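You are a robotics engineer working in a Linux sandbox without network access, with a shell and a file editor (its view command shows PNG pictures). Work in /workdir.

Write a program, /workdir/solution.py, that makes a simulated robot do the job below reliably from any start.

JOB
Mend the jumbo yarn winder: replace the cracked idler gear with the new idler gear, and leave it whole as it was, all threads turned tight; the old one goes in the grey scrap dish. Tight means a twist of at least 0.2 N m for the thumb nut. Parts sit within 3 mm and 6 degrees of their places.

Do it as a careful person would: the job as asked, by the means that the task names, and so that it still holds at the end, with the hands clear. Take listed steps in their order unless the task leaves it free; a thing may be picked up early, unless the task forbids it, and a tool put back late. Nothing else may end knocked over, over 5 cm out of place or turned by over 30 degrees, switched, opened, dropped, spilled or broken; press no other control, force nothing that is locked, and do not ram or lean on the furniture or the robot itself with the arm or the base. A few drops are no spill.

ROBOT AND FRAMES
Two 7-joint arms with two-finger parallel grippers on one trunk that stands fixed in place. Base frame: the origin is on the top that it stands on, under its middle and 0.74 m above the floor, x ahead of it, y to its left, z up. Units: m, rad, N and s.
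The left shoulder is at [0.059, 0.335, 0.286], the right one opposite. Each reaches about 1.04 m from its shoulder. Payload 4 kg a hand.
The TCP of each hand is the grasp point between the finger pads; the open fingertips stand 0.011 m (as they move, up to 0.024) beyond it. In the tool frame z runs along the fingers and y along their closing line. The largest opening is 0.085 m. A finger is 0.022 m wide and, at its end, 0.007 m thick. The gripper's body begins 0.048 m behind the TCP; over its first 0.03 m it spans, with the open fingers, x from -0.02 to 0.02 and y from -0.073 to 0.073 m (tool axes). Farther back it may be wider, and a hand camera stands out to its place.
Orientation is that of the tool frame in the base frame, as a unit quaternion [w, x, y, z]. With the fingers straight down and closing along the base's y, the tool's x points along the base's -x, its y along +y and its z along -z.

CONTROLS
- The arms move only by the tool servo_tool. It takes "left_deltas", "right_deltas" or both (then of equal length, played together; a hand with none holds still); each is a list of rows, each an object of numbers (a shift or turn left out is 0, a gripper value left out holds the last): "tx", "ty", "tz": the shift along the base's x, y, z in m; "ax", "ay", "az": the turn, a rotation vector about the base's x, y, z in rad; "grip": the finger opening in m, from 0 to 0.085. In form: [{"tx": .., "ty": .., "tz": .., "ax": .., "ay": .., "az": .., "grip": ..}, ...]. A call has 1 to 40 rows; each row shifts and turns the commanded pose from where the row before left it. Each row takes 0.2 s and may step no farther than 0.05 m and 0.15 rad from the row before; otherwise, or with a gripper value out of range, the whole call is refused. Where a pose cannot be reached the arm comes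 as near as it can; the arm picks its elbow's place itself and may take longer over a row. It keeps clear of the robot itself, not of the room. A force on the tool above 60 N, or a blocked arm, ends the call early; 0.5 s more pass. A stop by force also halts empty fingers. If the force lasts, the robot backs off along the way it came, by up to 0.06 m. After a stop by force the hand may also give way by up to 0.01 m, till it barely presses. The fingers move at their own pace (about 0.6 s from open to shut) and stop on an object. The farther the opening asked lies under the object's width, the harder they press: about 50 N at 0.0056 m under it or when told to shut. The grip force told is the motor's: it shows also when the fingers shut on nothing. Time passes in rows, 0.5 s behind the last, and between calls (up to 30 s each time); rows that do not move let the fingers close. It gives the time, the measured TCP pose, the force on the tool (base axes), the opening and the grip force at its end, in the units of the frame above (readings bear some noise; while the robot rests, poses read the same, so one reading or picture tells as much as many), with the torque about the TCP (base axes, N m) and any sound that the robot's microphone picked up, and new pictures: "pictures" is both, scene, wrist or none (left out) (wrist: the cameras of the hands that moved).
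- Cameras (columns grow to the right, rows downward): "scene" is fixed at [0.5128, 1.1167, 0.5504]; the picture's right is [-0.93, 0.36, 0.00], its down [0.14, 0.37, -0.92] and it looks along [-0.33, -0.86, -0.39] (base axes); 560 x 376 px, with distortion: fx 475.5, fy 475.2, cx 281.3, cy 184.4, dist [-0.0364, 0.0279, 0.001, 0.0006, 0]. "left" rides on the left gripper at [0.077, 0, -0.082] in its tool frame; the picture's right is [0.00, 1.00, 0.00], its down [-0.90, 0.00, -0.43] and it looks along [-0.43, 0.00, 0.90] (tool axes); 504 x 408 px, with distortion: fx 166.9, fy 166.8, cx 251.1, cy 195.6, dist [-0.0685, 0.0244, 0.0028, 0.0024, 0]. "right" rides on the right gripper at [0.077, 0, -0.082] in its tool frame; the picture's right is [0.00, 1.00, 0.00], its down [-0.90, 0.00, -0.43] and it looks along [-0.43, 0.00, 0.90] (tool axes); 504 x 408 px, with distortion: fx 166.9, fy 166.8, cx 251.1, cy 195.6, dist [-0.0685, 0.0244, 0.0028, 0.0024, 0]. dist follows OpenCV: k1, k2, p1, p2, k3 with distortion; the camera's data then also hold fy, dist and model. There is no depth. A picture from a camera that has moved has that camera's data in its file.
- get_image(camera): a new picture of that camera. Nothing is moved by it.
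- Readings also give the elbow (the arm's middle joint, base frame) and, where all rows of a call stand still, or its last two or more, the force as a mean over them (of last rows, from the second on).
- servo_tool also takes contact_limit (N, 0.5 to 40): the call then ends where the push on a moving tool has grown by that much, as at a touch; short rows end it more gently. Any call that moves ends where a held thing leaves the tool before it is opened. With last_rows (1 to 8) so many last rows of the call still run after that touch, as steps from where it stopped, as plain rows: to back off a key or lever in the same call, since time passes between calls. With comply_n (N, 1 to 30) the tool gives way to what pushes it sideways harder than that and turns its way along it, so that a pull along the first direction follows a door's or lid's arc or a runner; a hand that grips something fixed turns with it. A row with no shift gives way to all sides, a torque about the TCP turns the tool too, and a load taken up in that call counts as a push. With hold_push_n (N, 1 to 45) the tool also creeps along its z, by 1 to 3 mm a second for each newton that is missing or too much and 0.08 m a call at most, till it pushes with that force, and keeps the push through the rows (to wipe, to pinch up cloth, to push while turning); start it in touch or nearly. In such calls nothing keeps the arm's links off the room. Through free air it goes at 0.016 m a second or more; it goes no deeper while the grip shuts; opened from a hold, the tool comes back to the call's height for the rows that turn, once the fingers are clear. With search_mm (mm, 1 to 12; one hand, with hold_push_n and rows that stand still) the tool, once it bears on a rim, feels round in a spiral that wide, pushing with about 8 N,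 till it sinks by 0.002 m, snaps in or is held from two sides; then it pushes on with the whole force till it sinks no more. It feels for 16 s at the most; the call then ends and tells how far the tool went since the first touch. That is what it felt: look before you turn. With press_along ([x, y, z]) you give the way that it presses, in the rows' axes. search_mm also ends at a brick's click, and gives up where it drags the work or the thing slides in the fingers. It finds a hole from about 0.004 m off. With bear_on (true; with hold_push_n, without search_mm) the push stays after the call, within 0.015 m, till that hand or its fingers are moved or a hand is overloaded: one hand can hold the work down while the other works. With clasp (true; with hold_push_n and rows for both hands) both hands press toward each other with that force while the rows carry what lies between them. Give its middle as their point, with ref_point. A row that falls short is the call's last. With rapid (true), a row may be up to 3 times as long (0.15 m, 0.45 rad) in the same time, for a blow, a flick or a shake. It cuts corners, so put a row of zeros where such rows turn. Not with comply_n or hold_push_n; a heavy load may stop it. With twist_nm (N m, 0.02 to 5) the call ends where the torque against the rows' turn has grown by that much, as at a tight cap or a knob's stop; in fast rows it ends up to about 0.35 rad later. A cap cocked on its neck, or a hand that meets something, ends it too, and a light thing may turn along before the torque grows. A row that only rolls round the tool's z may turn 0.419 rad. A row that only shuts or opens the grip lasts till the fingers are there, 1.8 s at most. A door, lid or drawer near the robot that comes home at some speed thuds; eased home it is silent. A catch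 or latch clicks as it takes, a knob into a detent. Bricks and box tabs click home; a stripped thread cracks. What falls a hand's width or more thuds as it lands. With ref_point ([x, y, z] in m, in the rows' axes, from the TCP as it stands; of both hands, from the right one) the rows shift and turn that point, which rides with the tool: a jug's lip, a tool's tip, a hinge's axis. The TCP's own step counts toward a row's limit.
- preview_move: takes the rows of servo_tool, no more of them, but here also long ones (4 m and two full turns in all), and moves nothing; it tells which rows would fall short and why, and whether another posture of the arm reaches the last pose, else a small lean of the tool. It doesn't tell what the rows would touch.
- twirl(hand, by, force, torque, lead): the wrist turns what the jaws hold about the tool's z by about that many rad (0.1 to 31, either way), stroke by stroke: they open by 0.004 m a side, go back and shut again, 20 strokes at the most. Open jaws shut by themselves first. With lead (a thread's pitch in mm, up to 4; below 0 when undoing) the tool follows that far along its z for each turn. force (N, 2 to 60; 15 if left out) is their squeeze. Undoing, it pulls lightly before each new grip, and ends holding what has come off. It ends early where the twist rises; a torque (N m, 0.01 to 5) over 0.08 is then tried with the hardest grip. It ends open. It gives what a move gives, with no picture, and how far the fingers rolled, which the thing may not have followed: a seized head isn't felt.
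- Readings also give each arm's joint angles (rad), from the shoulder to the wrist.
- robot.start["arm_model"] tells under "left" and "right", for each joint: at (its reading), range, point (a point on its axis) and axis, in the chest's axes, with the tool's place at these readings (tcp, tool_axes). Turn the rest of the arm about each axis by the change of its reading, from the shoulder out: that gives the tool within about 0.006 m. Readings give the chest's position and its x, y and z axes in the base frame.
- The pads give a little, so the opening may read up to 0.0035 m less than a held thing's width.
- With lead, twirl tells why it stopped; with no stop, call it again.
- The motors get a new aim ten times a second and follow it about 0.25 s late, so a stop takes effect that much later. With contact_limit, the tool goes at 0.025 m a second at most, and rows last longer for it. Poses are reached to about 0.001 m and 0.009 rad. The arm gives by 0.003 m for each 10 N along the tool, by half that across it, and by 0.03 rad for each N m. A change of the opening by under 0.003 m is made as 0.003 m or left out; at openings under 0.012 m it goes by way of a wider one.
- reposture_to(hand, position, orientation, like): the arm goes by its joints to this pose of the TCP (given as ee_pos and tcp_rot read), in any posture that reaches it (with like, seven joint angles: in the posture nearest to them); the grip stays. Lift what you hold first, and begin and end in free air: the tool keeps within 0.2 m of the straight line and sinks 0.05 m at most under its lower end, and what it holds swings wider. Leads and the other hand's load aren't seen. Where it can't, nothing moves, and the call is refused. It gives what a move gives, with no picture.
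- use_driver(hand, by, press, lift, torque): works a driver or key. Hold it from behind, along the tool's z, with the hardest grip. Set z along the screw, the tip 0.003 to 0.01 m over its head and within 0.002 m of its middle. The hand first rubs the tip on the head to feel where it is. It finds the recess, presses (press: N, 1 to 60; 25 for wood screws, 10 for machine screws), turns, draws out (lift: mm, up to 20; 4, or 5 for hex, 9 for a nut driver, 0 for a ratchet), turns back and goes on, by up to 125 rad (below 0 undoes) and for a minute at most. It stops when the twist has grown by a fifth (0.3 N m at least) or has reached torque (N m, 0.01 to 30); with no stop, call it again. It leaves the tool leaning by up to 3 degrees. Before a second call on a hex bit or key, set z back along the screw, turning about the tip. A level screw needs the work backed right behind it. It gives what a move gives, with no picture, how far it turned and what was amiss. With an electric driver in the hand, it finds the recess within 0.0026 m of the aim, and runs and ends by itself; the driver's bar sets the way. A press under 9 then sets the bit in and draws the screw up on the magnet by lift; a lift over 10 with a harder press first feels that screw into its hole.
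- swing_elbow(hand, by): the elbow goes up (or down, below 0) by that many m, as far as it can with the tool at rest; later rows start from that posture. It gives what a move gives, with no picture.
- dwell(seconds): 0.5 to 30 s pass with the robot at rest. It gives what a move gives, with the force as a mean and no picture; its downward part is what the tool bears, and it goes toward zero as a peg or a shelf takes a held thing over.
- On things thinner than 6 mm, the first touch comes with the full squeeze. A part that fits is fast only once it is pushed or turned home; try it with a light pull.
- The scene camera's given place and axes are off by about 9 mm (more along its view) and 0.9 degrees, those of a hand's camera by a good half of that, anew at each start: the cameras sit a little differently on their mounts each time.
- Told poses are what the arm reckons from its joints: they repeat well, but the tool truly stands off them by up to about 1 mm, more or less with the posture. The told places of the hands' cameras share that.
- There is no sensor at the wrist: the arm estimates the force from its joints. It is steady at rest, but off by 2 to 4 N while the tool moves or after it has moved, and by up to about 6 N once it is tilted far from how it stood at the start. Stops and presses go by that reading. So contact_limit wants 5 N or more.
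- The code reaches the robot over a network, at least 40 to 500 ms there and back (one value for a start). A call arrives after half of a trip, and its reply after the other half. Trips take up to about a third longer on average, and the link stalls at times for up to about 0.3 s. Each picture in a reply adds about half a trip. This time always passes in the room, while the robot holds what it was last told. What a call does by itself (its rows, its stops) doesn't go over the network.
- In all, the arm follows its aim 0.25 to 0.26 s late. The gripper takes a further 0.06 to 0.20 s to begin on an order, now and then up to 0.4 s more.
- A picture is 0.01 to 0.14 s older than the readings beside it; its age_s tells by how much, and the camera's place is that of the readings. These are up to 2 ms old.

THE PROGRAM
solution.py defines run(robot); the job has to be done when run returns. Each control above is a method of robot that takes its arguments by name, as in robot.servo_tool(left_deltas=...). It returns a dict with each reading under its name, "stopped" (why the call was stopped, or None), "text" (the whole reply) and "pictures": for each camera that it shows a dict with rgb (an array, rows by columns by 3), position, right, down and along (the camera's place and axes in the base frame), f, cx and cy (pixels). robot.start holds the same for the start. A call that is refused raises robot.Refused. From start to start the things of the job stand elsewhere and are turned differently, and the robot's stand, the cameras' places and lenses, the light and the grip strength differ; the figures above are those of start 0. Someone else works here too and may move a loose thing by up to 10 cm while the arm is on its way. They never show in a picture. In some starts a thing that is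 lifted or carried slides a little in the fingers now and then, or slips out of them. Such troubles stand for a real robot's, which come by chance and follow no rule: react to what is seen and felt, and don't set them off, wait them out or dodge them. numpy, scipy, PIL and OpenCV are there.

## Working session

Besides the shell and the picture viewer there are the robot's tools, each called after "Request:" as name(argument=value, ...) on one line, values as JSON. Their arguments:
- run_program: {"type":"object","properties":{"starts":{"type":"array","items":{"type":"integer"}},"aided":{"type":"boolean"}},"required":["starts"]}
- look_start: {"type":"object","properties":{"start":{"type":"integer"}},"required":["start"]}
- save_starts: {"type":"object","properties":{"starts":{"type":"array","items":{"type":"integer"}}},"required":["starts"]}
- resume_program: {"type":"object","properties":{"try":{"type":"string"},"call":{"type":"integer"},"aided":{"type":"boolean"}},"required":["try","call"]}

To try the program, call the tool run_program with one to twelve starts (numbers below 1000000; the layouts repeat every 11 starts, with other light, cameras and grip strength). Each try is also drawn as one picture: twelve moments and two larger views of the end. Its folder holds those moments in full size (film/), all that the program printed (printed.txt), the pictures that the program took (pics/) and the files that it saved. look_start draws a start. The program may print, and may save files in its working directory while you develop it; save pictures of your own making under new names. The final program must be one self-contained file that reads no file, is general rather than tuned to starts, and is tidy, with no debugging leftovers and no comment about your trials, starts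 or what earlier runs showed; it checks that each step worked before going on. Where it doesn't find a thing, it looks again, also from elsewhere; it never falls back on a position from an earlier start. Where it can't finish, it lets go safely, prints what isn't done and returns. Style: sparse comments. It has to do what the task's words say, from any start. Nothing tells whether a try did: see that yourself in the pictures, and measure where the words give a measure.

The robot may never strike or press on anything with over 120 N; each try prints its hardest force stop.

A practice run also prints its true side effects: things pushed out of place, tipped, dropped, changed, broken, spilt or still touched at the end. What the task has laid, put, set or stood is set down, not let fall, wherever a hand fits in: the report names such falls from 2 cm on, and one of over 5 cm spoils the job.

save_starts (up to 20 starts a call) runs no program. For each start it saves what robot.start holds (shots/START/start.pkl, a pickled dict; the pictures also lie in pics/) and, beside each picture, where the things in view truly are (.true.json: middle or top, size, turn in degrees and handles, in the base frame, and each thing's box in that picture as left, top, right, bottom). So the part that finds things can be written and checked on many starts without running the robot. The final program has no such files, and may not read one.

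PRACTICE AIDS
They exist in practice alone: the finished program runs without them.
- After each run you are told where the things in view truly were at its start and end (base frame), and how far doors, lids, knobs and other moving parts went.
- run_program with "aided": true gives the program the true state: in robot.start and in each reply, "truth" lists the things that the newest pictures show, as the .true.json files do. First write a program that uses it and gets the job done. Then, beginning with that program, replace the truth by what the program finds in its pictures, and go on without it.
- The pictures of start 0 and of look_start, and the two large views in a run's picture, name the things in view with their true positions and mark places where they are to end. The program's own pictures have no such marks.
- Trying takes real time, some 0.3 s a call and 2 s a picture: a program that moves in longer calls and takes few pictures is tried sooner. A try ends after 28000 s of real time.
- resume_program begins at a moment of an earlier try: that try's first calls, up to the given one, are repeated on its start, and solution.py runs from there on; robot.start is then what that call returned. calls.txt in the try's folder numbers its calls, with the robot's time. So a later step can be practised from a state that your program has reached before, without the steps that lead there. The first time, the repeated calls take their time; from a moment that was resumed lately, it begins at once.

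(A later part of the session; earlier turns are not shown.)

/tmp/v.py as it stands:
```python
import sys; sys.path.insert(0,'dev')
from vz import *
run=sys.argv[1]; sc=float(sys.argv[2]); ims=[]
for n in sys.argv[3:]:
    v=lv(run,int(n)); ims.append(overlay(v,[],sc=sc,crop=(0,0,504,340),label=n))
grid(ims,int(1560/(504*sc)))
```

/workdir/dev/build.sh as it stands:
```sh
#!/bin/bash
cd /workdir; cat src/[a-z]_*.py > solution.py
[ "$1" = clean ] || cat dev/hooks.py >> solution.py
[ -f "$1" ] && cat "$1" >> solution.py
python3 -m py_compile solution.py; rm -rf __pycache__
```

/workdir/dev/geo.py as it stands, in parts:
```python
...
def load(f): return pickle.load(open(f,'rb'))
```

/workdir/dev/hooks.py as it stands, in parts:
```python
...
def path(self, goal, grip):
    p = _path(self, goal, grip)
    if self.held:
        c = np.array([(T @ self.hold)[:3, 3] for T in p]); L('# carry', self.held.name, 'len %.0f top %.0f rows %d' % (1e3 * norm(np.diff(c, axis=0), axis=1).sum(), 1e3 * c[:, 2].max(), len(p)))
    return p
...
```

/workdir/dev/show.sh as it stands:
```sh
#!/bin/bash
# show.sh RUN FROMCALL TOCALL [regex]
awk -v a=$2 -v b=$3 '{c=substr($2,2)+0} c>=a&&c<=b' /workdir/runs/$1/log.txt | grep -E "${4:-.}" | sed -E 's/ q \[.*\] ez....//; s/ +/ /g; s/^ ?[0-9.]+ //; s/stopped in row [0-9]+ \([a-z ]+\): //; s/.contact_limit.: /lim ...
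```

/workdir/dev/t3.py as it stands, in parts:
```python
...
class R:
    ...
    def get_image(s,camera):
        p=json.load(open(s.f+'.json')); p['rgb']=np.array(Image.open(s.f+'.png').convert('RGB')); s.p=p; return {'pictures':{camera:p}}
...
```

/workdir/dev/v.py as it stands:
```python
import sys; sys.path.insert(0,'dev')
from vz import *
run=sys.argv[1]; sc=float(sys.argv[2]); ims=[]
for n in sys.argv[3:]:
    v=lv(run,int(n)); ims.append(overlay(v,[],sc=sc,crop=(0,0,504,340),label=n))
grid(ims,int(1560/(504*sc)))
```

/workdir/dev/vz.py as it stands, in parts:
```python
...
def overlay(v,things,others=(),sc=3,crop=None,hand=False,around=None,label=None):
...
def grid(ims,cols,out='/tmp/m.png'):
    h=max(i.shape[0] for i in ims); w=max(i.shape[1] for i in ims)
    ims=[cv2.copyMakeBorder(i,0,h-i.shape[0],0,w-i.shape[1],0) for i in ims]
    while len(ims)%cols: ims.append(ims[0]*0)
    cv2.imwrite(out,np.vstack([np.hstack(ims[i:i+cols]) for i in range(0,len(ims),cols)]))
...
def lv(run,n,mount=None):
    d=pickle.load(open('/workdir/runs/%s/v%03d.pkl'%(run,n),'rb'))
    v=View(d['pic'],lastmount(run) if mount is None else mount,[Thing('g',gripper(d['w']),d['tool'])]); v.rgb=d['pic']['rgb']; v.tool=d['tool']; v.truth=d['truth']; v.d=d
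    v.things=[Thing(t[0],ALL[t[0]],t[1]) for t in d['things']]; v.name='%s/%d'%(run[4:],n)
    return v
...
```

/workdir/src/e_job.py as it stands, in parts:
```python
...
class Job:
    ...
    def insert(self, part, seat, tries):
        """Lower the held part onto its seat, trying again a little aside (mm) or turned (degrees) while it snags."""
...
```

View /tmp/m.png

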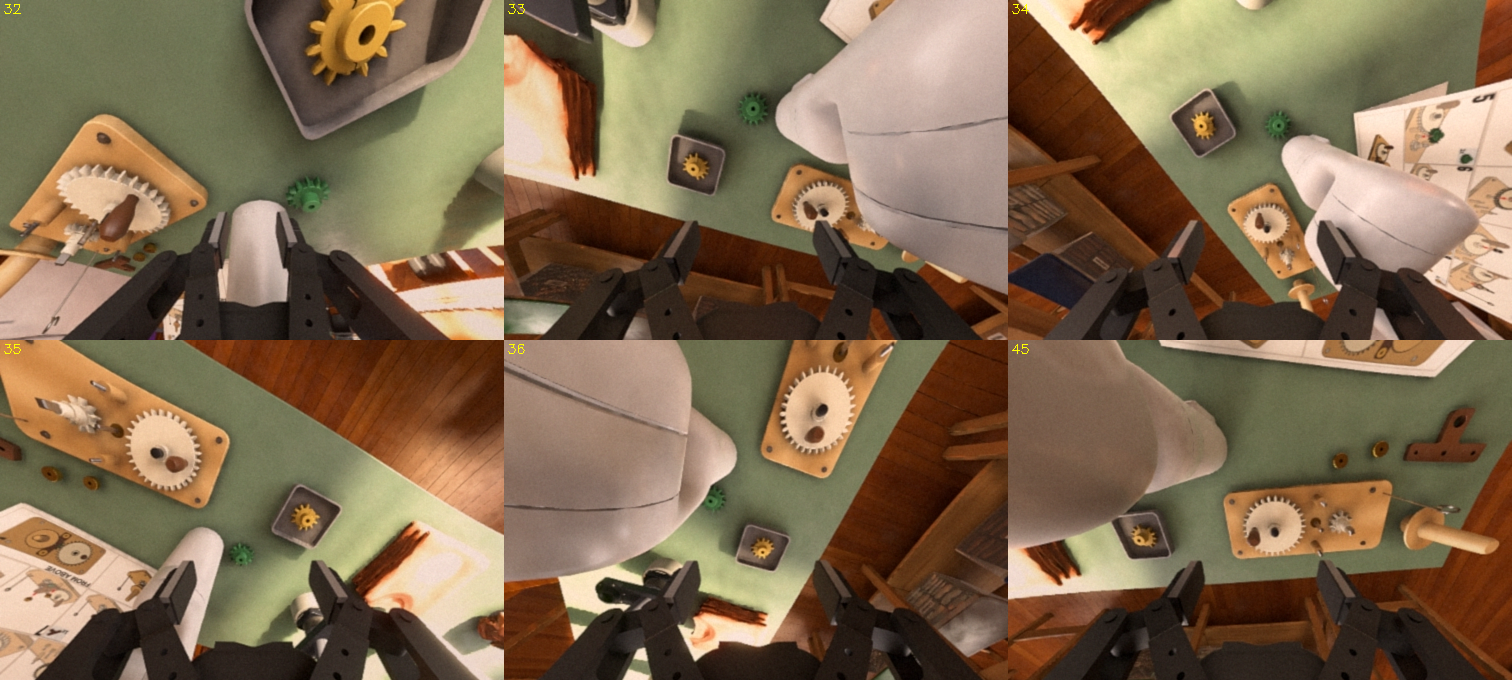

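```bash
cd /workdir && W=200 dev/show.sh 063_start312 466 514 '\. |look [0-9]|# |!!|plan|fit wind|> (pick|park|put|fetch|locate)' | grep -v 'any_pose.* -[0-9]\.[0-9][0-9] \[' | head -90; grep -n "winding head" runs/063_start312/log.txt | grep -E "OFF|fit" | cut -c1-200 | sed -n 1,30p
```

```text
c466 . servo 14 (221.9 552.2 121.2 y89.4 t0.3) w85.1 g0 F [-0.3, 0.9, 1.3] Tz 0.01 
c467 . servo 4 (227.7 547.3 120.0 y102.7 t0.3) w85.1 g0 F [1.6, 0.7, 1.3] Tz 0.0 
c468 look 69 (227.5 547.0 120.0 y102.7 t0.2)
c468 > fetch winding head 
c468 > pick winding head 
c468 > plan_grasp winding head [] 
c468 < plan_grasp [(15.5 0.0 87.0 y180.0 t0.0),0.0325] 
c469 . servo 14 (144.7 579.1 137.9 y22.1 t0.3) w58.5 g0 F [2.7, 1.4, 1.7] Tz 0.03 
c470 . servo 13 (62.3 594.9 152.0 y-51.4 t0.2) w58.5 g0 F [1.2, -0.3, 0.5] Tz 0.07 
c471 look 70 (62.5 595.1 151.9 y-51.5 t0.2)
c471 fit winding head [v70] (72.0 582.7 -0.3 y128.3 t0.0) -> (72.8 580.1 -0.3 y129.0 t0.0) share 0.10 TRUE d=[42.1 61.9 2.2] y135 t44 
c471 !! confirm Anew()
c471 !! pick Anew()
c471 !! fetch Anew()
c471 !! fit_head Anew()
c471 # step 21 call 471
c472 . servo 8 (62.8 594.5 249.8 y-51.4 t0.2) w58.5 g0 F [2.5, 0.9, -0.9] Tz -0.11 
c472 > locate winding head 
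c472 > look_down [0.0698 0.5856 0. ] 0.25 -2.35 0.08 
c473 . servo 8 (62.5 594.2 359.7 y-51.4 t0.2) w58.5 g0 F [2.6, 1.3, -0.2] Tz 0.06 
c474 . repos 0 {'position': [0.0625, 0.5942, 0.3597], 'orientation': [-0.0009999205094788316, 0.9009283790406862, -0.43396550111393767, -0.000999920509479119], 'like': [-1.544308117442872, -0.0, -0.0,
c475 . servo 7 (71.9 584.2 249.5 y-48.1 t0.3) w85.1 g0 F [1.3, 0.8, 2.4] Tz 0.07 
c476 look 71 (71.8 584.4 250.0 y-48.2 t0.2)
c476 > look_down [0.0298 0.5856 0. ] 0.25 -0.8 0.08 
c477 . servo 14 (39.4 587.2 249.5 y30.5 t0.4) w85.1 g0 F [3.0, 2.0, 1.4] Tz -0.02 
c478 . servo 5 (31.5 588.7 249.3 y50.1 t0.3) w85.1 g0 F [2.8, 0.9, 2.4] Tz 0.12 
c479 look 72 (31.3 588.9 249.1 y49.9 t0.3)
c479 > look_down [0.1098 0.5856 0. ] 0.25 0.8 0.08 
c480 . servo 14 (108.1 588.4 249.3 y123.5 t0.1) w85.1 g0 F [2.3, 0.8, 0.0] Tz 0.05 
c481 . servo 1 (107.9 588.4 249.4 y123.5 t0.1) w85.1 g0 F [2.5, 1.0, 0.0] Tz 0.04 
c482 look 73 (107.8 588.3 249.4 y123.5 t0.2)
c482 > look_down [0.0698 0.5856 0. ] 0.25 2.35 0.08 
c483 . servo 14 (75.7 585.3 249.6 y-157.7 t0.3) w85.1 g0 F [1.4, 2.4, 0.6] Tz 0.03 
c484 . servo 5 (67.9 583.7 250.0 y-138.4 t0.2) w85.1 g0 F [2.4, 1.3, -0.4] Tz 0.01 
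c485 look 74 (68.1 583.7 249.8 y-138.4 t0.2)
c485 # any_pose winding head [v71,v72,v73,v74] [0.0349 0.4938 0.01 ] 1.00 [0.0344 0.5089 0.0448] tilt 45 TRUE d=[ 0.1 -0.1 0.4] y135 t44
c485 # any_pose winding head [v71,v72,v73,v74] [0.3661 0.2856 0.04 ] 0.47 [0.3425 0.2756 0.0429] tilt 0 TRUE d=[ 314.8 -242. 2. ] y135 t44
c485 # any_pose winding head [v71,v72,v73,v74] [0.2336 0.4654 0.01 ] 0.23 [0.2137 0.4475 0.0374] tilt 0 TRUE d=[183.2 -74. -3.5] y135 t44
c485 # any_pose winding head [v71,v72,v73,v74] [0.3661 0.6642 0.055 ] 0.10 [0.4071 0.6667 0.0326] tilt 0 TRUE d=[376.9 145.1 -8.3] y135 t44
c485 # any_pose winding head [v71,v72,v73,v74] [0.3661 0.456 0.055 ] 0.29 [0.3621 0.4935 0.0428] tilt 68 TRUE d=[326.7 -40.5 -7.1] y135 t44
c485 # any_pose winding head [v71,v72,v73,v74] [-0.126 0.6169 0.01 ] 0.35 [-0.1128 0.6118 0.0454] tilt 0 TRUE d=[-145.3 93.6 4.5] y135 t44
c485 # any_pose winding head [v71,v72,v73,v74] [0.0698 0.5856 0.05 ] 0.11 [0.0319 0.5488 0.0678] tilt 132 TRUE d=[15.3 24.1 -2.3] y135 t44
c485 > look_down [0.0344 0.5089 0. ] 0.1939 2.35 0.11 
c486 . servo 10 (13.7 482.8 258.3 y-128.4 t0.1) w85.1 g0 F [1.9, 3.0, 1.0] Tz 0.01 
c487 look 75 (13.9 482.9 258.2 y-128.4 t0.1)
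c487 > look_down [0.0344 0.5089 0. ] 0.1939 0.8 0.11 
c488 . servo 14 (8.8 525.3 261.9 y149.6 t0.4) w85.1 g0 F [0.8, 0.5, 0.0] Tz -0.1 
c489 . servo 3 (8.2 528.4 262.4 y142.7 t0.1) w85.1 g0 F [2.0, 1.0, 0.9] Tz 0.1 
c490 look 76 (8.2 527.8 262.5 y142.7 t0.0)
c490 > look_down [0.0344 0.5089 0. ] 0.1939 -0.8 0.11 
c491 . servo 14 (48.8 533.8 208.7 y63.8 t0.2) w85.1 g0 F [1.0, 2.0, 1.0] Tz 0.05 
c492 . servo 4 (55.1 534.4 194.3 y50.9 t0.1) w85.1 g0 F [1.2, 2.7, 1.4] Tz 0.1 
c493 look 77 (55.0 534.6 194.1 y50.9 t0.1)
c493 > look_down [0.0344 0.5089 0. ] 0.1939 -2.35 0.11 
c494 . servo 14 (59.8 492.2 193.5 y-31.0 t0.1) w85.1 g0 F [0.2, 0.8, 0.0] Tz -0.02 
c495 . servo 3 (60.5 489.3 193.7 y-37.8 t0.2) w85.1 g0 F [2.5, 1.7, -0.5] Tz 0.09 
c496 look 78 (60.4 489.6 193.6 y-37.8 t0.2)
c496 # any_pose winding head [v75,v76,v77,v78] [0.0344 0.5089 0.0448] 0.93 [0.0345 0.5078 0.0453] tilt 67 TRUE d=[-4.6 3.9 -9. ] y135 t44
c497 . servo 14 (2.8 490.4 279.5 y44.0 t0.1) w85.1 g0 F [2.0, 1.7, -1.0] Tz 0.05 
c498 . servo 14 (-69.3 491.1 316.0 y139.0 t0.3) w85.1 g0 F [2.4, 1.9, -0.7] Tz 0.14 
c499 . servo 9 (-108.0 492.9 315.8 y-173.8 t0.2) w85.1 g0 F [2.2, 0.4, 1.1] Tz -0.06 
c500 look 79 (-107.6 492.5 315.6 y-173.8 t0.1)
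c500 # OFF winding head [ 4.6 -3.9 9. ] tool [-4.2 -4.4 -9. ] tilt 44 believed 67 v79
c500 # step 22 call 500
c500 > put_aside winding head 
c500 > pick winding head 
c500 > plan_grasp winding head [] 
c500 > plan_rescue winding head [] 
c500 < plan_rescue [(18.8 1.5 82.9 y-169.2 t55.5),0.032] 
c500 # plan lean 16 pitch 56 width 32 land 0 strain 0.0
c500 < plan_grasp [(18.8 1.5 82.9 y-169.2 t55.5),0.032] 
c501 . servo 16 (21.6 534.8 139.3 y129.2 t15.8) w46.4 g0 F [2.2, -0.1, 2.0] Tz 0.01 
c502 look 80 (21.5 534.4 139.2 y129.2 t15.7)
c502 fit winding head [v80] (54.3 474.9 24.7 y-50.0 t66.6) -> (54.5 474.9 24.6 y-50.0 t66.6) share 0.99 TRUE d=[-4.5 3.9 -9. ] y135 t44 
c503 . servo 1 (20.9 534.3 114.9 y129.2 t15.7) w46.4 g0 F [3.6, 1.9, 3.3] Tz -0.06 
c504 . servo 11 {lim8} (21.0 534.6 74.7 y129.2 t15.7) w46.4 g0 F [1.6, 2.9, 2.1] Tz 0.11 
c505 . servo 1 (20.9 534.7 74.9 y129.2 t15.7) w32.7 g43 F [1.4, 3.0, 2.2] Tz 0.12 
c506 look 81 (21.0 534.5 74.7 y129.2 t15.7)
c506 # OFF winding head held [ 3.7 -4.4 9. ] tool [-7.2 -1.8 -7.7] tilt 44 believed 66 v81
c506 fit winding head [v81] (54.3 474.5 24.5 y-49.7 t66.4) -> (54.8 474.2 24.5 y-49.7 t66.4) share 0.70 TRUE d=[-3.2 4. -8.9] y135 t44 
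c507 . servo 4 {lim20} (21.4 534.7 85.2 y129.2 t15.6) w32.7 g43 F [1.1, 2.4, -1.1] Tz -0.14 
c507 > park 
c507 # carry winding head len 501 top 53 rows 46
c508 . servo 14 (63.7 711.9 98.9 y122.4 t12.1) w32.7 g43 F [1.7, 1.3, -1.3] Tz 0.04 
c509 . servo 14 (170.0 775.1 122.5 y48.8 t30.7) w32.7 g42 F [1.8, 0.2, -1.2] Tz 0.05 
c510 . servo 14 (251.1 776.9 105.1 y-7.9 t48.4) w32.7 g43 F [2.5, -0.5, -0.3] Tz -0.02 the left upper arm leant on something, up to 63 N | hardest press of base, trunk or arm so far: 61 N | stops so f
c511 look 82 (251.0 777.4 105.1 y-7.9 t48.4)
c511 # OFF winding head held [-10.3 3.5 -0.1] tool [-7.2 -2. -7.9] tilt 15 believed 8 v82
c511 fit winding head [v82] (259.1 778.3 20.0 y161.2 t7.7) -> (259.6 778.3 19.9 y161.3 t7.5) share 1.00 TRUE d=[10.5 -3.5 -0. ] y-12 t15 
c511 fit winding head [v82] (259.1 778.3 20.0 y161.2 t7.7) -> (259.7 778.3 19.5 y161.3 t7.3) share 1.00 TRUE d=[10.5 -3.5 -0.4] y-12 t15 
138:  49.2 c18         fit winding head [v0,v1,v2,v3,v4,..] (220.2 582.7 63.0 y108.0 t0.0) -> (220.3 582.5 63.0 y108.8 t0.0) share 0.63 TRUE d=[-0.1 -0.5 -0.5] y108 t0 
140:  49.2 c18         fit winding head [v0,v1,v2,v3,v4,..] (219.5 583.7 63.0 y108.8 t0.0) -> (220.3 581.8 62.3 y108.6 t0.9) share 0.67 TRUE d=[-0.5 -0.4 -1.2] y108 t0 
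160:  60.3 c22           fit winding head [v6] (219.5 583.7 63.0 y108.8 t0.0) -> (219.7 583.0 62.9 y108.9 t0.0) share 0.65 TRUE d=[-0.7  0.  -0.6] y108 t0 
170:  65.5 c26         fit winding head [v7] (219.3 583.4 63.0 y108.8 t0.0) -> (219.1 582.9 62.9 y108.8 t0.1) share 0.62 TRUE d=[-0.4 -0.1 -0.5] y108 t0 
188:  72.2 c29         fit winding head [v8] (72.0 582.4 19.6 y129.2 t0.3) -> (71.9 582.4 19.4 y129.2 t0.3) share 0.92 TRUE d=[-0.5  0.1 -1.1] y128 t0 
190:  72.2 c29         fit winding head [v8] (72.0 582.4 19.6 y129.2 t0.3) -> (72.0 582.4 18.1 y129.2 t0.1) share 0.93 TRUE d=[-0.6  0.3 -2.4] y128 t0 
204:  81.3 c34           fit winding head [v9] (71.6 582.6 0.0 y129.2 t0.0) -> (72.0 582.7 -0.3 y128.3 t0.0) share 0.98 TRUE d=[-0.6 -0.5 -0.8] y128 t0 
445: 335.4 c143         # OFF winding head  [-41.4 -64.5  -2.2] tool [ 64.  -42.1   2.1] tilt 44 believed 0 v17
501: 362.0 c156           fit winding head [v20] (72.0 582.7 -0.3 y128.3 t0.0) -> (69.9 580.9 -0.3 y129.9 t0.0) share 0.09 TRUE d=[39.3 62.7  2.2] y135 t44 
506: 362.0 c156               fit winding head [v20] (39.6 549.1 0.0 y-166.3 t0.0) -> (40.4 547.2 -0.0 y-168.3 t0.0) share 0.20 TRUE d=[ 9.4 28.   2.5] y135 t44 
509: 362.0 c156               fit winding head [v20] (-84.7 601.8 0.0 y-99.7 t0.0) -> (-83.6 601.8 0.0 y-98.6 t0.0) share 0.22 TRUE d=[-113.7   81.8    2.5] y135 t44 
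582: 396.8 c174           fit winding head [v24] (72.0 582.7 -0.3 y128.3 t0.0) -> (72.5 582.3 -0.3 y127.9 t0.0) share 0.06 TRUE d=[41.9 64.2  2.2] y135 t44 
587: 396.8 c174               fit winding head [v24] (50.1 565.7 0.0 y-123.9 t0.0) -> (50.5 566.6 -0.0 y-123.1 t0.0) share 0.23 TRUE d=[19.9 46.8  2.5] y135 t44 
590: 396.8 c174               fit winding head [v24] (-74.2 576.2 0.0 y-117.9 t0.0) -> (-75.4 576.4 0.0 y-116.3 t0.0) share 0.25 TRUE d=[-105.9   56.5    2.5] y135 t44 
1033: 591.7 c273             fit winding head [v50] (72.0 582.7 -0.3 y128.3 t0.0) -> (71.3 583.4 -0.3 y123.6 t0.0) share 0.20 TRUE d=[40.7 65.2  2.2] y135 t44 
1038: 591.7 c273                 fit winding head [v50] (82.6 541.8 0.0 y6.1 t0.0) -> (81.9 542.3 -0.0 y7.2 t0.0) share 0.17 TRUE d=[53.  23.4  2.5] y135 t44 
1041: 591.7 c273                 fit winding head [v50] (49.3 516.3 0.0 y-69.4 t0.0) -> (48.9 516.7 -0.0 y-69.1 t0.0) share 0.17 TRUE d=[19.3 -3.3  2.5] y135 t44 
1345: 808.9 c369             fit winding head [v65] (72.0 582.7 -0.3 y128.3 t0.0) -> (72.4 583.5 -0.3 y129.9 t0.0) share 0.13 TRUE d=[41.7 65.3  2.2] y135 t44 
1350: 808.9 c369                 fit winding head [v65] (81.1 558.3 0.0 y169.5 t0.0) -> (79.6 559.3 -0.0 y169.8 t0.0) share 0.13 TRUE d=[48.6 40.5  2.5] y135 t44 
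1354: 808.9 c369                 fit winding head [v65] (41.2 507.6 0.0 y-75.5 t0.0) -> (39.3 507.2 -0.0 y-75.5 t0.0) share 0.15 TRUE d=[  9.5 -12.8   2.5] y135 t44 
1556:1014.0 c471             fit winding head [v70] (72.0 582.7 -0.3 y128.3 t0.0) -> (72.8 580.1 -0.3 y129.0 t0.0) share 0.10 TRUE d=[42.1 61.9  2.2] y135 t44 
1673:1100.3 c500         # OFF winding head  [ 4.6 -3.9  9. ] tool [-4.2 -4.4 -9. ] tilt 44 believed 67 v79
1692:1107.1 c502           fit winding head [v80] (54.3 474.9 24.7 y-50.0 t66.6) -> (54.5 474.9 24.6 y-50.0 t66.6) share 0.99 TRUE d=[-4.5  3.9 -9. ] y135 t44 
1702:1113.1 c506         # OFF winding head held [ 3.7 -4.4  9. ] tool [-7.2 -1.8 -7.7] tilt 44 believed 66 v81
1703:1113.1 c506         fit winding head [v81] (54.3 474.5 24.5 y-49.7 t66.4) -> (54.8 474.2 24.5 y-49.7 t66.4) share 0.70 TRUE d=[-3.2  4.  -8.9] y135 t44 
1724:1127.3 c511           # OFF winding head held [-10.3   3.5  -0.1] tool [-7.2 -2.  -7.9] tilt 15 believed 8 v82
1725:1127.3 c511           fit winding head [v82] (259.1 778.3 20.0 y161.2 t7.7) -> (259.6 778.3 19.9 y161.3 t7.5) share 1.00 TRUE d=[10.5 -3.5 -0. ] y-12 t15 
1727:1127.3 c511           fit winding head [v82] (259.1 778.3 20.0 y161.2 t7.7) -> (259.7 778.3 19.5 y161.3 t7.3) share 1.00 TRUE d=[10.5 -3.5 -0.4] y-12 t15 
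```

```bash
cd /workdir && awk '{c=substr($2,2)+0} c>=507&&c<=514' runs/063_start312/log.txt | grep -E '\. |> |< |!!' | sed -E 's/ +/ /g' | cut -c1-420; echo; W=200 dev/show.sh 063_start312 34 144 '\. |look [0-9]|# |> (pick|park|put|fetch|locate|unsc)' | awk 'NR<24 || /look|#|>|stop|lean/ || NR>108' | cut -c1-150; grep -l "leant" runs/*/log.txt
```

```text
1114.9 c507 . servo 4 {'contact_limit': 20} (21.4 534.7 85.2 y129.2 t15.6) w32.7 g43 F [1.1, 2.4, -1.1] Tz -0.14 q [-1.52, 0.4, 0.17, 2.35, 0.03, 0.66, -0.62] ez0.67 
1114.9 c507 < ease 0.000591 
1114.9 c507 < comes_free True 
1114.9 c507 < pick (18.8 1.5 82.9 y-169.2 t55.5) 
1114.9 c507 > park 
1114.9 c507 > free_spot winding head (-3.7 0.1 -0.5 y0.0 t0.0) 0.04886 [] 
1114.9 c507 < free_spot (272.8 757.6 -0.5 y140.8 t0.0) 
1114.9 c507 > gets_to (257.6 768.3 102.9 y-28.3 t55.5) 
1114.9 c507 > check_hold 
1119.3 c508 . servo 14 (63.7 711.9 98.9 y122.4 t12.1) w32.7 g43 F [1.7, 1.3, -1.3] Tz 0.04 q [-1.23, 0.47, 0.23, 2.08, 0.19, 0.58, -0.86] ez0.66 
1119.3 c508 > check_hold 
1123.0 c509 . servo 14 (170.0 775.1 122.5 y48.8 t30.7) w32.7 g42 F [1.8, 0.2, -1.2] Tz 0.05 q [-2.0, 0.52, -0.64, 2.22, 0.84, 0.03, -0.17] ez0.65 
1123.0 c509 > check_hold 
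1127.3 c510 . servo 14 (251.1 776.9 105.1 y-7.9 t48.4) w32.7 g43 F [2.5, -0.5, -0.3] Tz -0.02 q [-2.33, 1.45, -1.46, 1.72, 0.75, 0.89, 1.06] ez0.34 the left upper arm leant on something, up to 63 N | hardest press of base, trunk or arm so far: 61 N | stops so far: 1 | stopped in row 14 (left hand): the arm was blocked (upper arm on something outside); the commanded pose is now the measured one
1127.3 c510 > check_hold 
1127.3 c510 > sight 
1127.3 c511 # OFF winding head held [-10.3 3.5 -0.1] tool [-7.2 -2. -7.9] tilt 15 believed 8 v82
1127.3 c511 fit winding head [v82] (259.1 778.3 20.0 y161.2 t7.7) -> (259.6 778.3 19.9 y161.3 t7.5) share 1.00 TRUE d=[10.5 -3.5 -0. ] y-12 t15 
1127.3 c511 fit winding head [v82] (259.1 778.3 20.0 y161.2 t7.7) -> (259.7 778.3 19.5 y161.3 t7.3) share 1.00 TRUE d=[10.5 -3.5 -0.4] y-12 t15 
1127.3 c511 < sight v82 hold [-58.1 -1. 62.8][ 5.7296 -57.2958 -5.7296]
1127.3 c511 > rise 0.36 
1130.2 c512 . servo 8 (251.5 776.7 305.7 y-7.6 t48.2) w0.0 g32 F [2.1, 0.3, 0.9] Tz -0.14 q [-2.33, 1.16, -1.71, 1.54, 0.5, 1.17, 0.96] ez0.46 heard: thud | hardest press of base, trunk or arm so far: 61 N | stops so far: 1 | stopped in row 7 (left hand): the held thing left the tool; the commanded pose is now the measured one
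1131.5 c513 . servo 1 (251.6 776.7 306.0 y-7.7 t48.4) w38.8 g0 F [2.3, -0.7, 2.0] Tz 0.03 q [-2.33, 1.16, -1.71, 1.54, 0.5, 1.17, 0.96] ez0.46 heard: thud, thud | hardest press of base, trunk or arm so far: 61 N | stops so far: 1
1131.5 c513 !! rise Anew()
1131.5 c513 !! gets_to Anew()
1131.5 c513 !! park Anew()
1131.5 c513 !! put_aside Anew()
1131.5 c513 > attempt recover 
1131.5 c513 > recover 
1131.5 c513 > rise 0.25 
1133.8 c514 . servo 8 (251.6 776.7 306.0 y-7.7 t48.4) w38.8 g0 F [2.3, -0.6, 2.1] Tz 0.02 q [-2.33, 1.16, -1.71, 1.54, 0.5, 1.17, 0.96] ez0.46 hardest press of base, trunk or arm so far: 61 N | stops so far: 1
1133.8 c514 > is_on_seat winding head 
1133.8 c514 < is_on_seat False 
1133.8 c514 > locate winding head 
1133.8 c514 > look_round (261.4 776.2 0.0 y0.0 t0.0) 0.25 0.04 0.08 
1133.8 c514 > look_down [0.2614 0.7762 0. ] 0.25 -2.35 0.08 
1133.8 c514 > gets_to (262.4 773.4 250.0 y-69.5 t0.0) 0.085 
1133.8 c514 > check_hold 
1133.8 c514 > rise 0.36 

c34 look 9 (62.7 594.1 152.3 y-50.9 t0.4)
c34 # step 2 call 34
c34 > look_down [0.2195 0.5371 0. ] 0.14 -2.35 0.04 
c35 . servo 13 (215.7 573.8 139.7 y-83.4 t0.1) w84.7 g0 F [0.4, -0.4, 0.3] Tz 0.03 
c36 look 10 (215.7 573.9 139.8 y-83.3 t0.1)
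c36 > look_down [0.2195 0.4771 0. ] 0.14 -0.8 0.04 
c37 . servo 14 (183.0 479.6 140.3 y-4.4 t0.4) w84.7 g0 F [2.4, 2.6, 0.1] Tz 0.13 
c38 . servo 2 (183.0 479.7 140.3 y-4.4 t0.2) w84.7 g0 F [3.1, 2.1, 1.0] Tz 0.04 
c39 look 11 (182.9 479.9 140.4 y-4.3 t0.2)
c39 > look_down [0.2195 0.5971 0. ] 0.14 0.8 0.04 
c40 . servo 14 (216.9 540.9 140.0 y77.2 t0.3) w84.7 g0 F [0.6, 1.4, 0.5] Tz 0.05 
c41 . servo 6 (228.7 561.4 140.2 y104.2 t0.1) w84.7 g0 F [0.1, 0.6, -0.1] Tz 0.09 
c42 look 12 (228.9 560.9 139.9 y104.1 t0.1)
c42 > look_down [0.2195 0.5371 0. ] 0.14 2.35 0.04 
c43 . servo 14 (256.1 541.0 140.2 y-173.9 t0.1) w84.7 g0 F [-0.1, 1.9, 0.6] Tz 0.01 
c44 . servo 2 (256.1 541.0 140.4 y-174.0 t0.3) w84.7 g0 F [0.3, 2.2, 1.0] Tz 0.06 
c45 look 13 (256.2 541.1 140.5 y-174.1 t0.3)
c45 fit cracked gear [v10,v11,v12,v13] (219.8 536.8 21.0 y90.1 t0.0) -> (219.8 536.8 21.0 y90.7 t0.0) share 0.65 TRUE d=[1.8 0.2 1. ] y90 t0 
c45 # step 3 call 45
c45 > put_aside thumb nut 
c45 > unscrew thumb nut 
c46 . servo 14 (259.7 540.4 134.7 y104.3 t0.4) w39.5 g0 F [0.5, 2.0, -0.1] Tz 0.09 
c47 . servo 14 (264.2 538.1 127.5 y9.2 t0.3) w39.5 g0 F [1.4, 1.2, 0.0] Tz 0.1 
c90 look 14 (269.6 536.3 102.2 y-173.3 t0.4)
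c90 > park 
c90 # carry thumb nut len 527 top 80 rows 33
c94 look 15 (90.1 688.8 48.7 y130.4 t0.3)
c99 look 16 (89.7 689.4 92.9 y130.3 t0.3)
c99 fit thumb nut [v16] (90.0 689.6 0.0 y33.3 t0.0) -> (88.9 690.7 -0.0 y33.0 t0.0) share 0.70 TRUE d=[-0.1 0.7 -0. ] y166 t0 
c99 # step 4 call 99
c99 > put_aside thumb nut 
c99 > unscrew thumb nut 
c126 . servo 1 (169.0 537.2 92.4 y-156.0 t0.3) w35.7 g0 F [2.2, 0.2, -0.3] Tz -0.04 
c127 . servo 13 (169.5 537.1 92.2 y-82.3 t0.4) w35.7 g0 F [3.1, 0.1, 0.9] Tz 0.02 
c128 . servo 1 (169.1 536.4 92.2 y-82.5 t0.2) w35.7 g0 F [1.2, 1.5, 0.8] Tz -0.03 
c129 . servo 1 (169.6 536.3 91.9 y-82.5 t0.0) w27.4 g43 F [3.1, 1.4, 1.1] Tz 0.0 
c130 . servo 13 (169.4 536.3 92.7 y-155.6 t0.2) w27.4 g43 F [0.9, 0.6, 1.7] Tz 0.1 
c131 . servo 1 (169.4 536.4 92.7 y-155.9 t0.2) w35.7 g0 F [0.7, 1.1, 1.4] Tz 0.07 
c132 . servo 13 (169.9 536.7 92.8 y-82.7 t0.2) w35.7 g0 F [0.4, 1.2, 1.0] Tz -0.01 
c133 . servo 1 (169.4 536.5 92.8 y-82.5 t0.2) w35.7 g0 F [1.1, 1.4, 0.3] Tz -0.02 
c134 . servo 1 (169.6 536.5 92.9 y-82.5 t0.2) w27.0 g43 F [2.2, 1.2, 0.6] Tz -0.07 
c135 . servo 13 (169.5 536.7 93.4 y-156.0 t0.1) w27.0 g43 F [3.9, -1.4, 0.1] Tz 0.05 
c136 . servo 9 {lim7.5} (169.5 536.7 93.4 y-155.9 t0.1) w27.0 g43 F [1.8, -0.2, 0.3] Tz 0.08 the force on the tool changed by as much as was asked; th
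c137 . servo 1 (169.5 536.7 93.4 y-155.9 t0.1) w36.5 g0 F [1.8, 0.0, 0.3] Tz 0.05 
c138 . servo 13 (169.9 537.2 93.7 y-82.7 t0.3) w36.5 g0 F [0.9, 0.3, 0.6] Tz 0.0 
c139 . servo 1 (169.7 536.9 93.6 y-82.3 t0.2) w36.5 g0 F [0.7, 0.1, 0.7] Tz -0.02 
c140 . servo 1 (169.7 537.0 93.7 y-82.3 t0.2) w27.0 g43 F [0.4, 0.4, 1.1] Tz 0.0 
c141 . servo 13 (169.8 536.7 94.5 y-155.8 t0.2) w27.0 g43 F [1.7, 2.8, -0.3] Tz 0.1 
c142 . servo 9 {lim7.5} (169.0 537.0 103.0 y-156.0 t0.3) w27.0 g43 F [1.8, 1.0, -0.7] Tz 0.16 
c143 look 17 (169.2 536.9 102.6 y-156.0 t0.2)
c143 # OFF winding head [-41.4 -64.5 -2.2] tool [ 64. -42.1 2.1] tilt 44 believed 0 v17
c143 > park 
c143 # carry thumb nut len 387 top 91 rows 33
c144 . servo 14 (301.7 732.1 40.6 y-158.6 t0.2) w27.0 g43 F [2.2, -0.3, -0.5] Tz -0.01 
runs/029_start116/log.txt
runs/063_start312/log.txt
```

```bash
cd /workdir && W=200 dev/show.sh 063_start312 89 108 '\. |look [0-9]' | cut -c1-150; grep -c heard runs/063_start312/log.txt; grep heard runs/063_start312/log.txt | head -3| cut -c1-60; dev/py - <<'E'
import pickle
for n in range(9,19):
    d=pickle.load(open('runs/063_start312/v%03d.pkl'%n,'rb')); print(n,[(x['centre'],x['yaw'],x['tilt']) for x in d['truth'] if x['name']=='winding head' and 'centre' in x],[(x['centre'],x['yaw']) for x in d['truth'] if 'leaflet' in x['name'] and 'centre' in x])
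E
grep leant runs/029_start116/log.txt | sed -E 's/ +/ /g' | cut -c1-300; dev/py dev/v.py 063_start312 1 9 14 16 17 79 82
```

```text
c89 . servo 9 {lim7.5} (269.5 536.6 102.4 y-173.2 t0.5) w27.4 g43 F [1.9, 1.8, -1.6] Tz -0.02 
c90 look 14 (269.6 536.3 102.2 y-173.3 t0.4)
c91 . servo 14 (281.8 742.8 45.5 y-173.6 t0.5) w27.4 g43 F [1.7, 0.9, -0.3] Tz 0.0 
c92 . servo 14 (128.6 741.0 41.2 y135.4 t0.6) w27.4 g42 F [2.4, 0.7, 0.0] Tz 0.0 
c93 . servo 5 (89.9 688.8 48.9 y130.5 t0.3) w27.4 g43 F [1.4, 1.8, 1.1] Tz 0.02 
c94 look 15 (90.1 688.8 48.7 y130.4 t0.3)
c94 < sight v15 hold [ 0.6 0.3 28.8][0. 0. 0.]
c95 . servo 1 (89.4 690.1 49.1 y130.5 t0.3) w27.4 g43 F [1.9, 1.2, 1.1] Tz 0.02 
c96 . servo 15 {lim6} (90.0 688.9 27.7 y130.5 t0.3) w27.4 g42 F [1.7, -1.1, 2.6] Tz 0.03 the force on the tool changed by as much as was asked; the co
c97 . servo 1 (90.0 689.1 27.7 y130.5 t0.3) w39.5 g0 F [1.8, -0.6, 2.4] Tz 0.04 
c98 . servo 7 (89.5 689.5 93.2 y130.5 t0.3) w39.5 g0 F [1.8, -0.1, -0.8] Tz -0.02 
c99 look 16 (89.7 689.4 92.9 y130.3 t0.3)
c99 fit thumb nut [v16] (90.0 689.6 0.0 y33.3 t0.0) -> (88.9 690.7 -0.0 y33.0 t0.0) share 0.70 TRUE d=[-0.1 0.7 -0. ] y166 t0 
c100 . servo 14 (121.0 628.9 112.5 y47.8 t0.6) w39.5 g0 F [1.2, 1.7, 0.2] Tz -0.03 
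c101 . servo 14 (157.1 560.5 123.3 y-48.3 t0.4) w39.5 g0 F [1.6, 1.9, 0.8] Tz -0.05 
c102 . servo 7 (169.3 536.7 117.3 y-82.5 t0.1) w39.5 g0 F [1.7, 1.8, 0.6] Tz 0.01 
c103 . servo 8 {lim8} (169.4 537.4 88.4 y-82.5 t0.0) w39.5 g0 F [1.6, 1.5, 1.6] Tz 0.11 
c104 . servo 1 (169.6 537.4 88.3 y-82.5 t0.2) w27.4 g43 F [3.2, 2.1, 1.5] Tz 0.0 
c105 . servo 13 (170.6 537.0 89.0 y-155.5 t0.1) w27.4 g43 F [1.3, -2.0, 1.3] Tz 0.03 
c106 . servo 1 (169.7 537.5 89.5 y-156.0 t0.2) w36.9 g0 F [2.5, 1.2, 0.6] Tz 0.03 
c107 . servo 13 (170.0 537.2 89.7 y-82.8 t0.4) w36.9 g0 F [0.9, 0.9, -0.8] Tz -0.03 
c108 . servo 1 (169.9 536.6 88.5 y-82.5 t0.4) w36.9 g0 F [0.2, 1.1, 0.0] Tz -0.04 
2
1130.2 c512           . servo 8  (251.5 776.7 305.7 y-7.6 t4
1131.5 c513           . servo 1  (251.6 776.7 306.0 y-7.7 t4
9 [([0.072, 0.584, 0.062], 128.0, 0)] [([-0.151, 0.438, 0.133], 99.0)]
10 [([0.072, 0.584, 0.062], 128.0, 0)] [([-0.151, 0.438, 0.133], 99.0)]
11 [([0.072, 0.584, 0.062], 128.0, 0)] [([-0.151, 0.438, 0.133], 99.0)]
12 [([0.072, 0.584, 0.062], 128.0, 0)] [([-0.151, 0.438, 0.133], 99.0)]
13 [([0.072, 0.584, 0.062], 128.0, 0)] [([-0.151, 0.438, 0.133], 99.0)]
14 [([0.072, 0.584, 0.062], 128.0, 0)] [([-0.151, 0.438, 0.133], 99.0)]
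15 [([0.072, 0.584, 0.062], 128.0, 0)] [([-0.151, 0.438, 0.133], 99.0)]
16 [([0.072, 0.584, 0.062], 128.0, 0)] [([-0.151, 0.438, 0.133], 99.0)]
17 [([0.03, 0.519, 0.059], 135.0, 44)] [([-0.151, 0.438, 0.133], 99.0)]
18 [([0.03, 0.519, 0.059], 135.0, 44)] []
1104.1 c414 . servo 11 {'contact_limit': 8} (260.8 795.0 34.5 y-22.5 t43.6) w40.8 g0 F [-0.1, -3.9, 0.7] Tz 0.5 q [-2.14, 1.51, -1.35, 1.46, 0.72, 1.08, 1.37] ez0.32 the left upper arm leant on something, up to 51 N | hardest press of base, trunk or arm so far: 51 N
1106.2 c415 . servo 7 (264.7 789.2 93.0 y-22.7 t44.7) w40.8 g0 F [0.7, -2.7, -0.2] Tz 0.23 q [-2.15, 1.44, -1.42, 1.47, 0.66, 1.14, 1.32] ez0.35 the left upper arm leant on something, up to 51 N | hardest press of base, trunk or arm so far: 51 N
```

View /tmp/m.png

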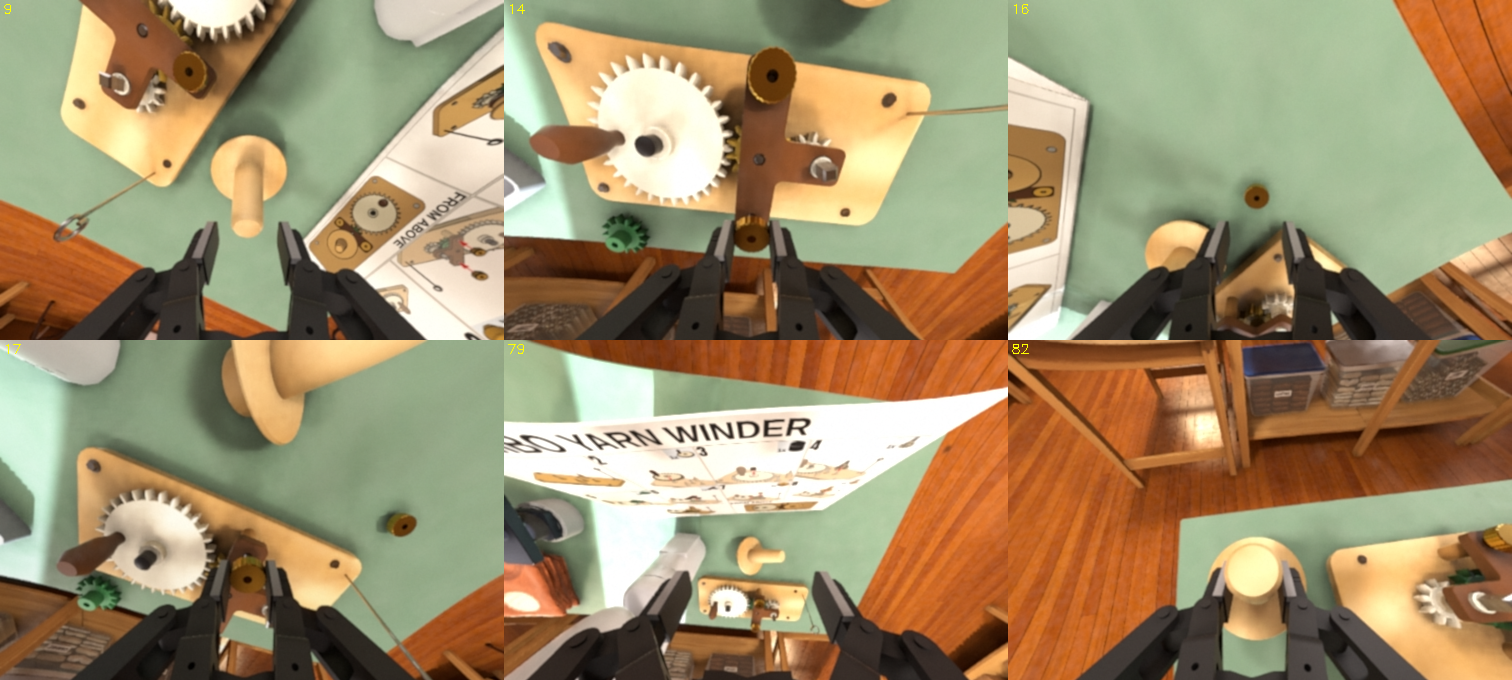

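```bash
cd /workdir && W=200 dev/show.sh 063_start2017 455 470 'fit|look [0-9]'; cat dev/peek.py; cat dev/resume.py; cat > solution.py <<'E'
def run(robot):
    for c in ('scene','left'):
        r = robot.get_image(camera=c)
        print([(x['centre'],x['yaw'],x['tilt']) for x in r['truth'] if x['name']=='winding head' and 'centre' in x])
E
dev/py - <<'E'
import sys; sys.path.insert(0,'dev')
from vz import *
ims=[]
for n in range(68,72):
    v=lv('063_start2017',n); ims.append(overlay(v,[t for t in v.things if t.name=='thumb nut'],v.things,sc=2.4,around=80,label=str(n)))
grid(ims,4)
E
```

```text
c456 look 67 (217.2 598.3 214.3 y-76.7 t0.3)
c456 fit winding head [v67] (220.0 583.3 63.0 y103.2 t0.0) -> (219.8 583.2 63.0 y99.5 t0.0) share 0.69 TRUE d=[-0.4 0.2 -0.5] y103 t0 
c458 look 68 (216.2 573.4 221.3 y-83.8 t0.3)
c461 look 69 (183.8 533.7 221.0 y5.1 t0.2)
c464 look 70 (224.2 500.3 219.5 y97.0 t0.2)
c469 look 71 (257.2 540.4 221.4 y-174.5 t0.4)
c469 fit new gear [v68,v69,v70,v71] (220.2 537.1 21.1 y89.9 t0.0) -> (220.3 535.2 21.6 y89.1 t0.1) share 0.60 TRUE d=[ 0.3 -1.5 1.5] y-48 t0 
c469 fit gear bridge [v68,v69,v70,v71] (220.2 537.0 50.0 y90.3 t0.0) -> (220.1 536.8 49.8 y91.0 t0.6) share 0.78 TRUE d=[-0.4 0.1 -0.2] y90 t0 
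c469 fit thumb nut [v68,v69,v70,v71] (270.1 536.8 60.0 y90.2 t0.0) -> (269.6 537.3 59.8 y89.9 t0.2) share 0.80 TRUE d=[-0.5 0.3 -0.2] y-146 t0 
c469 fit thumb nut [v68,v69,v70,v71] (170.1 536.6 60.0 y90.2 t0.0) -> (168.4 536.5 57.1 y90.3 t0.4) share 0.75 TRUE d=[-1.7 -0.5 -2.9] y-151 t0 
from PIL import Image
def run(robot):
    s=robot.start
    print({k:s[k] for k in s if k.startswith('left') and 'joint' not in k}, s.get('stopped'), [l for l in s.get('text','').splitlines() if 'heard' in l])
    for c in ('left','scene'):
        r=robot.get_image(camera=c); Image.fromarray(r['pictures'][c]['rgb']).save('peek_%s.png'%c)
        print([(t['name'],t.get('middle')) for t in r.get('truth',[]) if 'head' in t['name']])
# usage: resume.py RUN K [extra.py]  -> builds solution.py that goes on from checkpoint K of that run
import sys,pickle,zlib,base64,os,numpy as np
run,k=sys.argv[1],int(sys.argv[2])
os.system('dev/build.sh '+' '.join(sys.argv[3:]))
d=pickle.load(open('runs/%s/start.pkl'%run,'rb')); ck=pickle.load(open('runs/%s/ck%02d.pkl'%(run,k),'rb'))
d={a:b for a,b in d.items() if a!='truth'}
for p in d['pictures'].values(): p['rgb']=p['rgb']*0+100
blob=base64.b64encode(zlib.compress(pickle.dumps((d,ck)))).decode()
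open('solution.py','a').write('''
import base64,zlib
START,CK=pickle.loads(zlib.decompress(base64.b64decode(%r)))
_init2=Job.__init__
def init2(j,robot):
    now=robot.start; robot.start=START; _init2(j,robot); ck=CK; b=j.bench
    for a in j.arms: a.read(now)
    j.arm=j.arms[ck['hand']=='right']; j.arm.mount[:]=ck['mount']
    b.top=np.unpackbits(ck['top'])[:b.top.size].reshape(b.top.shape)>0; b.clutter=np.float32(ck['clutter'])
    b.see_through[:]=np.frombuffer(zlib.decompress(ck['see']),np.uint8).reshape(b.see_through.shape)
    for t,(T,s,_) in zip((j.frame,j.crank,j.spindle,j.dish,*j.parts),ck['things']): t.T,t.seated=T,s
    j.scrapped=ck['scrapped']; j.tight={n for n,t in zip(j.nuts,ck['tight']) if t}; j.surveyed,j.measured=ck['flags']
    j.lost=None if ck['lost'] is None else j.parts[ck['lost']]; assert not ck['held']
    D['calls']=ck['calls']; D['step']=ck['step']
Job.__init__=init2
_run2=run
def run(robot):
    _run2(robot); pickle.dump(START,open('start.pkl','wb'))
'''%blob)
print('resume',run,'call',ck['calls'])
```

View /tmp/m.png

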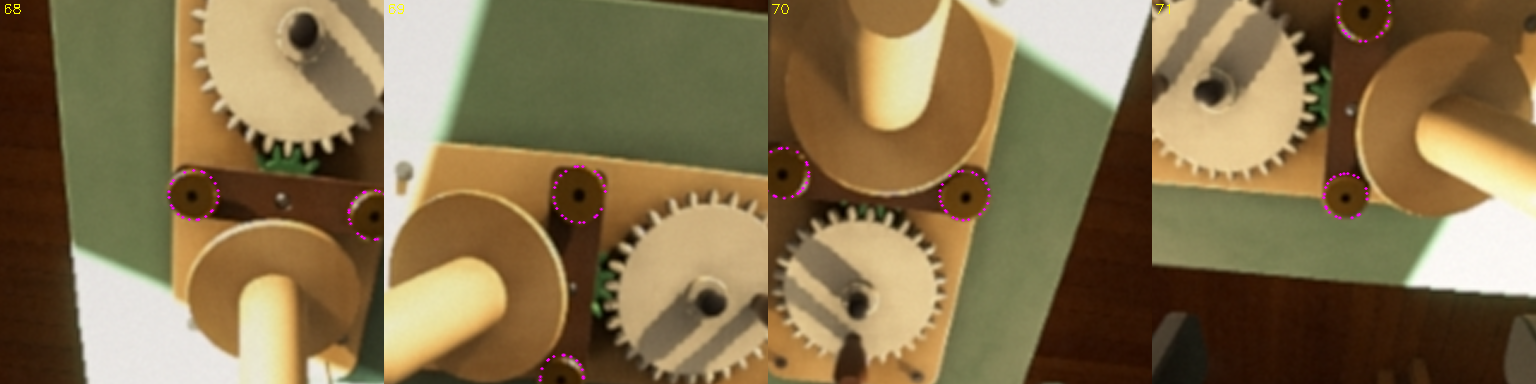

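Request:
resume_program(try="063_start312", call=104, aided=true)

```text
start 312: the program ran to its end; ended at 243 s after 2 calls; force stops 0; side effects: jw nut1 is still touched; picture: runs/064_start312/film.png
truly, at the start (base frame, m): crank wheel middle [0.22, 0.45, 0.054], turned 90.0 degrees; spindle gear middle [0.22, 0.583, 0.05], turned 108.0 degrees; idler gear middle [0.352, 0.373, 0.014], turned 50.0 degrees; gear bridge middle [0.22, 0.561, 0.055], turned 90.0 degrees; winding head middle [0.22, 0.584, 0.125], turned 108.0 degrees; axle cap middle [0.22, 0.45, 0.051], turned 90.0 degrees; thumb nut middle [0.27, 0.537, 0.068], turned 90.0 degrees; thumb nut middle [0.17, 0.537, 0.068], turned 90.0 degrees; cracked idler gear middle [0.218, 0.537, 0.035], turned 90.0 degrees; grey scrap dish top [0.274, 0.214, 0.003], turned -145.0 degrees
truly, at the end (base frame, m): crank wheel middle [0.22, 0.45, 0.054], turned 90.0 degrees; spindle gear middle [0.22, 0.583, 0.05], turned 108.0 degrees; idler gear middle [0.352, 0.373, 0.014], turned 50.0 degrees; gear bridge middle [0.22, 0.561, 0.055], turned 90.0 degrees; winding head middle [0.03, 0.519, 0.059], turned 135.0 degrees; axle cap middle [0.22, 0.45, 0.051], turned 90.0 degrees; thumb nut middle [0.089, 0.69, 0.008], turned 166.0 degrees; thumb nut middle [0.17, 0.537, 0.068], turned 90.0 degrees; cracked idler gear middle [0.218, 0.537, 0.035], turned 90.0 degrees; grey scrap dish top [0.274, 0.214, 0.003], turned -145.0 degrees; winder leaflet middle [-0.151, 0.438, 0.133], turned 99.0 degrees; grey scrap dish middle [0.274, 0.214, 0.011], turned -145.0 degrees
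[([0.03, 0.519, 0.059], 135.0, 44)]
[([0.03, 0.519, 0.059], 135.0, 44)]
```

Request:
resume_program(try="063_start312", call=100, aided=true)

```text
start 312: the program ran to its end; ended at 234 s after 2 calls; force stops 0; side effects: none; picture: runs/065_start312/film.png
truly, at the start (base frame, m): crank wheel middle [0.22, 0.45, 0.054], turned 90.0 degrees; spindle gear middle [0.22, 0.583, 0.05], turned 108.0 degrees; idler gear middle [0.352, 0.373, 0.014], turned 50.0 degrees; gear bridge middle [0.22, 0.561, 0.055], turned 90.0 degrees; winding head middle [0.22, 0.584, 0.125], turned 108.0 degrees; axle cap middle [0.22, 0.45, 0.051], turned 90.0 degrees; thumb nut middle [0.27, 0.537, 0.068], turned 90.0 degrees; thumb nut middle [0.17, 0.537, 0.068], turned 90.0 degrees; cracked idler gear middle [0.218, 0.537, 0.035], turned 90.0 degrees; grey scrap dish top [0.274, 0.214, 0.003], turned -145.0 degrees
truly, at the end (base frame, m): crank wheel middle [0.22, 0.45, 0.054], turned 90.0 degrees; spindle gear middle [0.22, 0.583, 0.05], turned 108.0 degrees; idler gear middle [0.352, 0.373, 0.014], turned 50.0 degrees; gear bridge middle [0.22, 0.561, 0.055], turned 90.0 degrees; winding head middle [0.03, 0.519, 0.059], turned 135.0 degrees; axle cap middle [0.22, 0.45, 0.051], turned 90.0 degrees; thumb nut middle [0.089, 0.69, 0.008], turned 166.0 degrees; thumb nut middle [0.17, 0.537, 0.068], turned 90.0 degrees; cracked idler gear middle [0.218, 0.537, 0.035], turned 90.0 degrees; grey scrap dish top [0.274, 0.214, 0.003], turned -145.0 degrees; winder leaflet middle [-0.151, 0.438, 0.133], turned 99.0 degrees
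[([0.03, 0.519, 0.059], 135.0, 44)]
[([0.03, 0.519, 0.059], 135.0, 44)]
```

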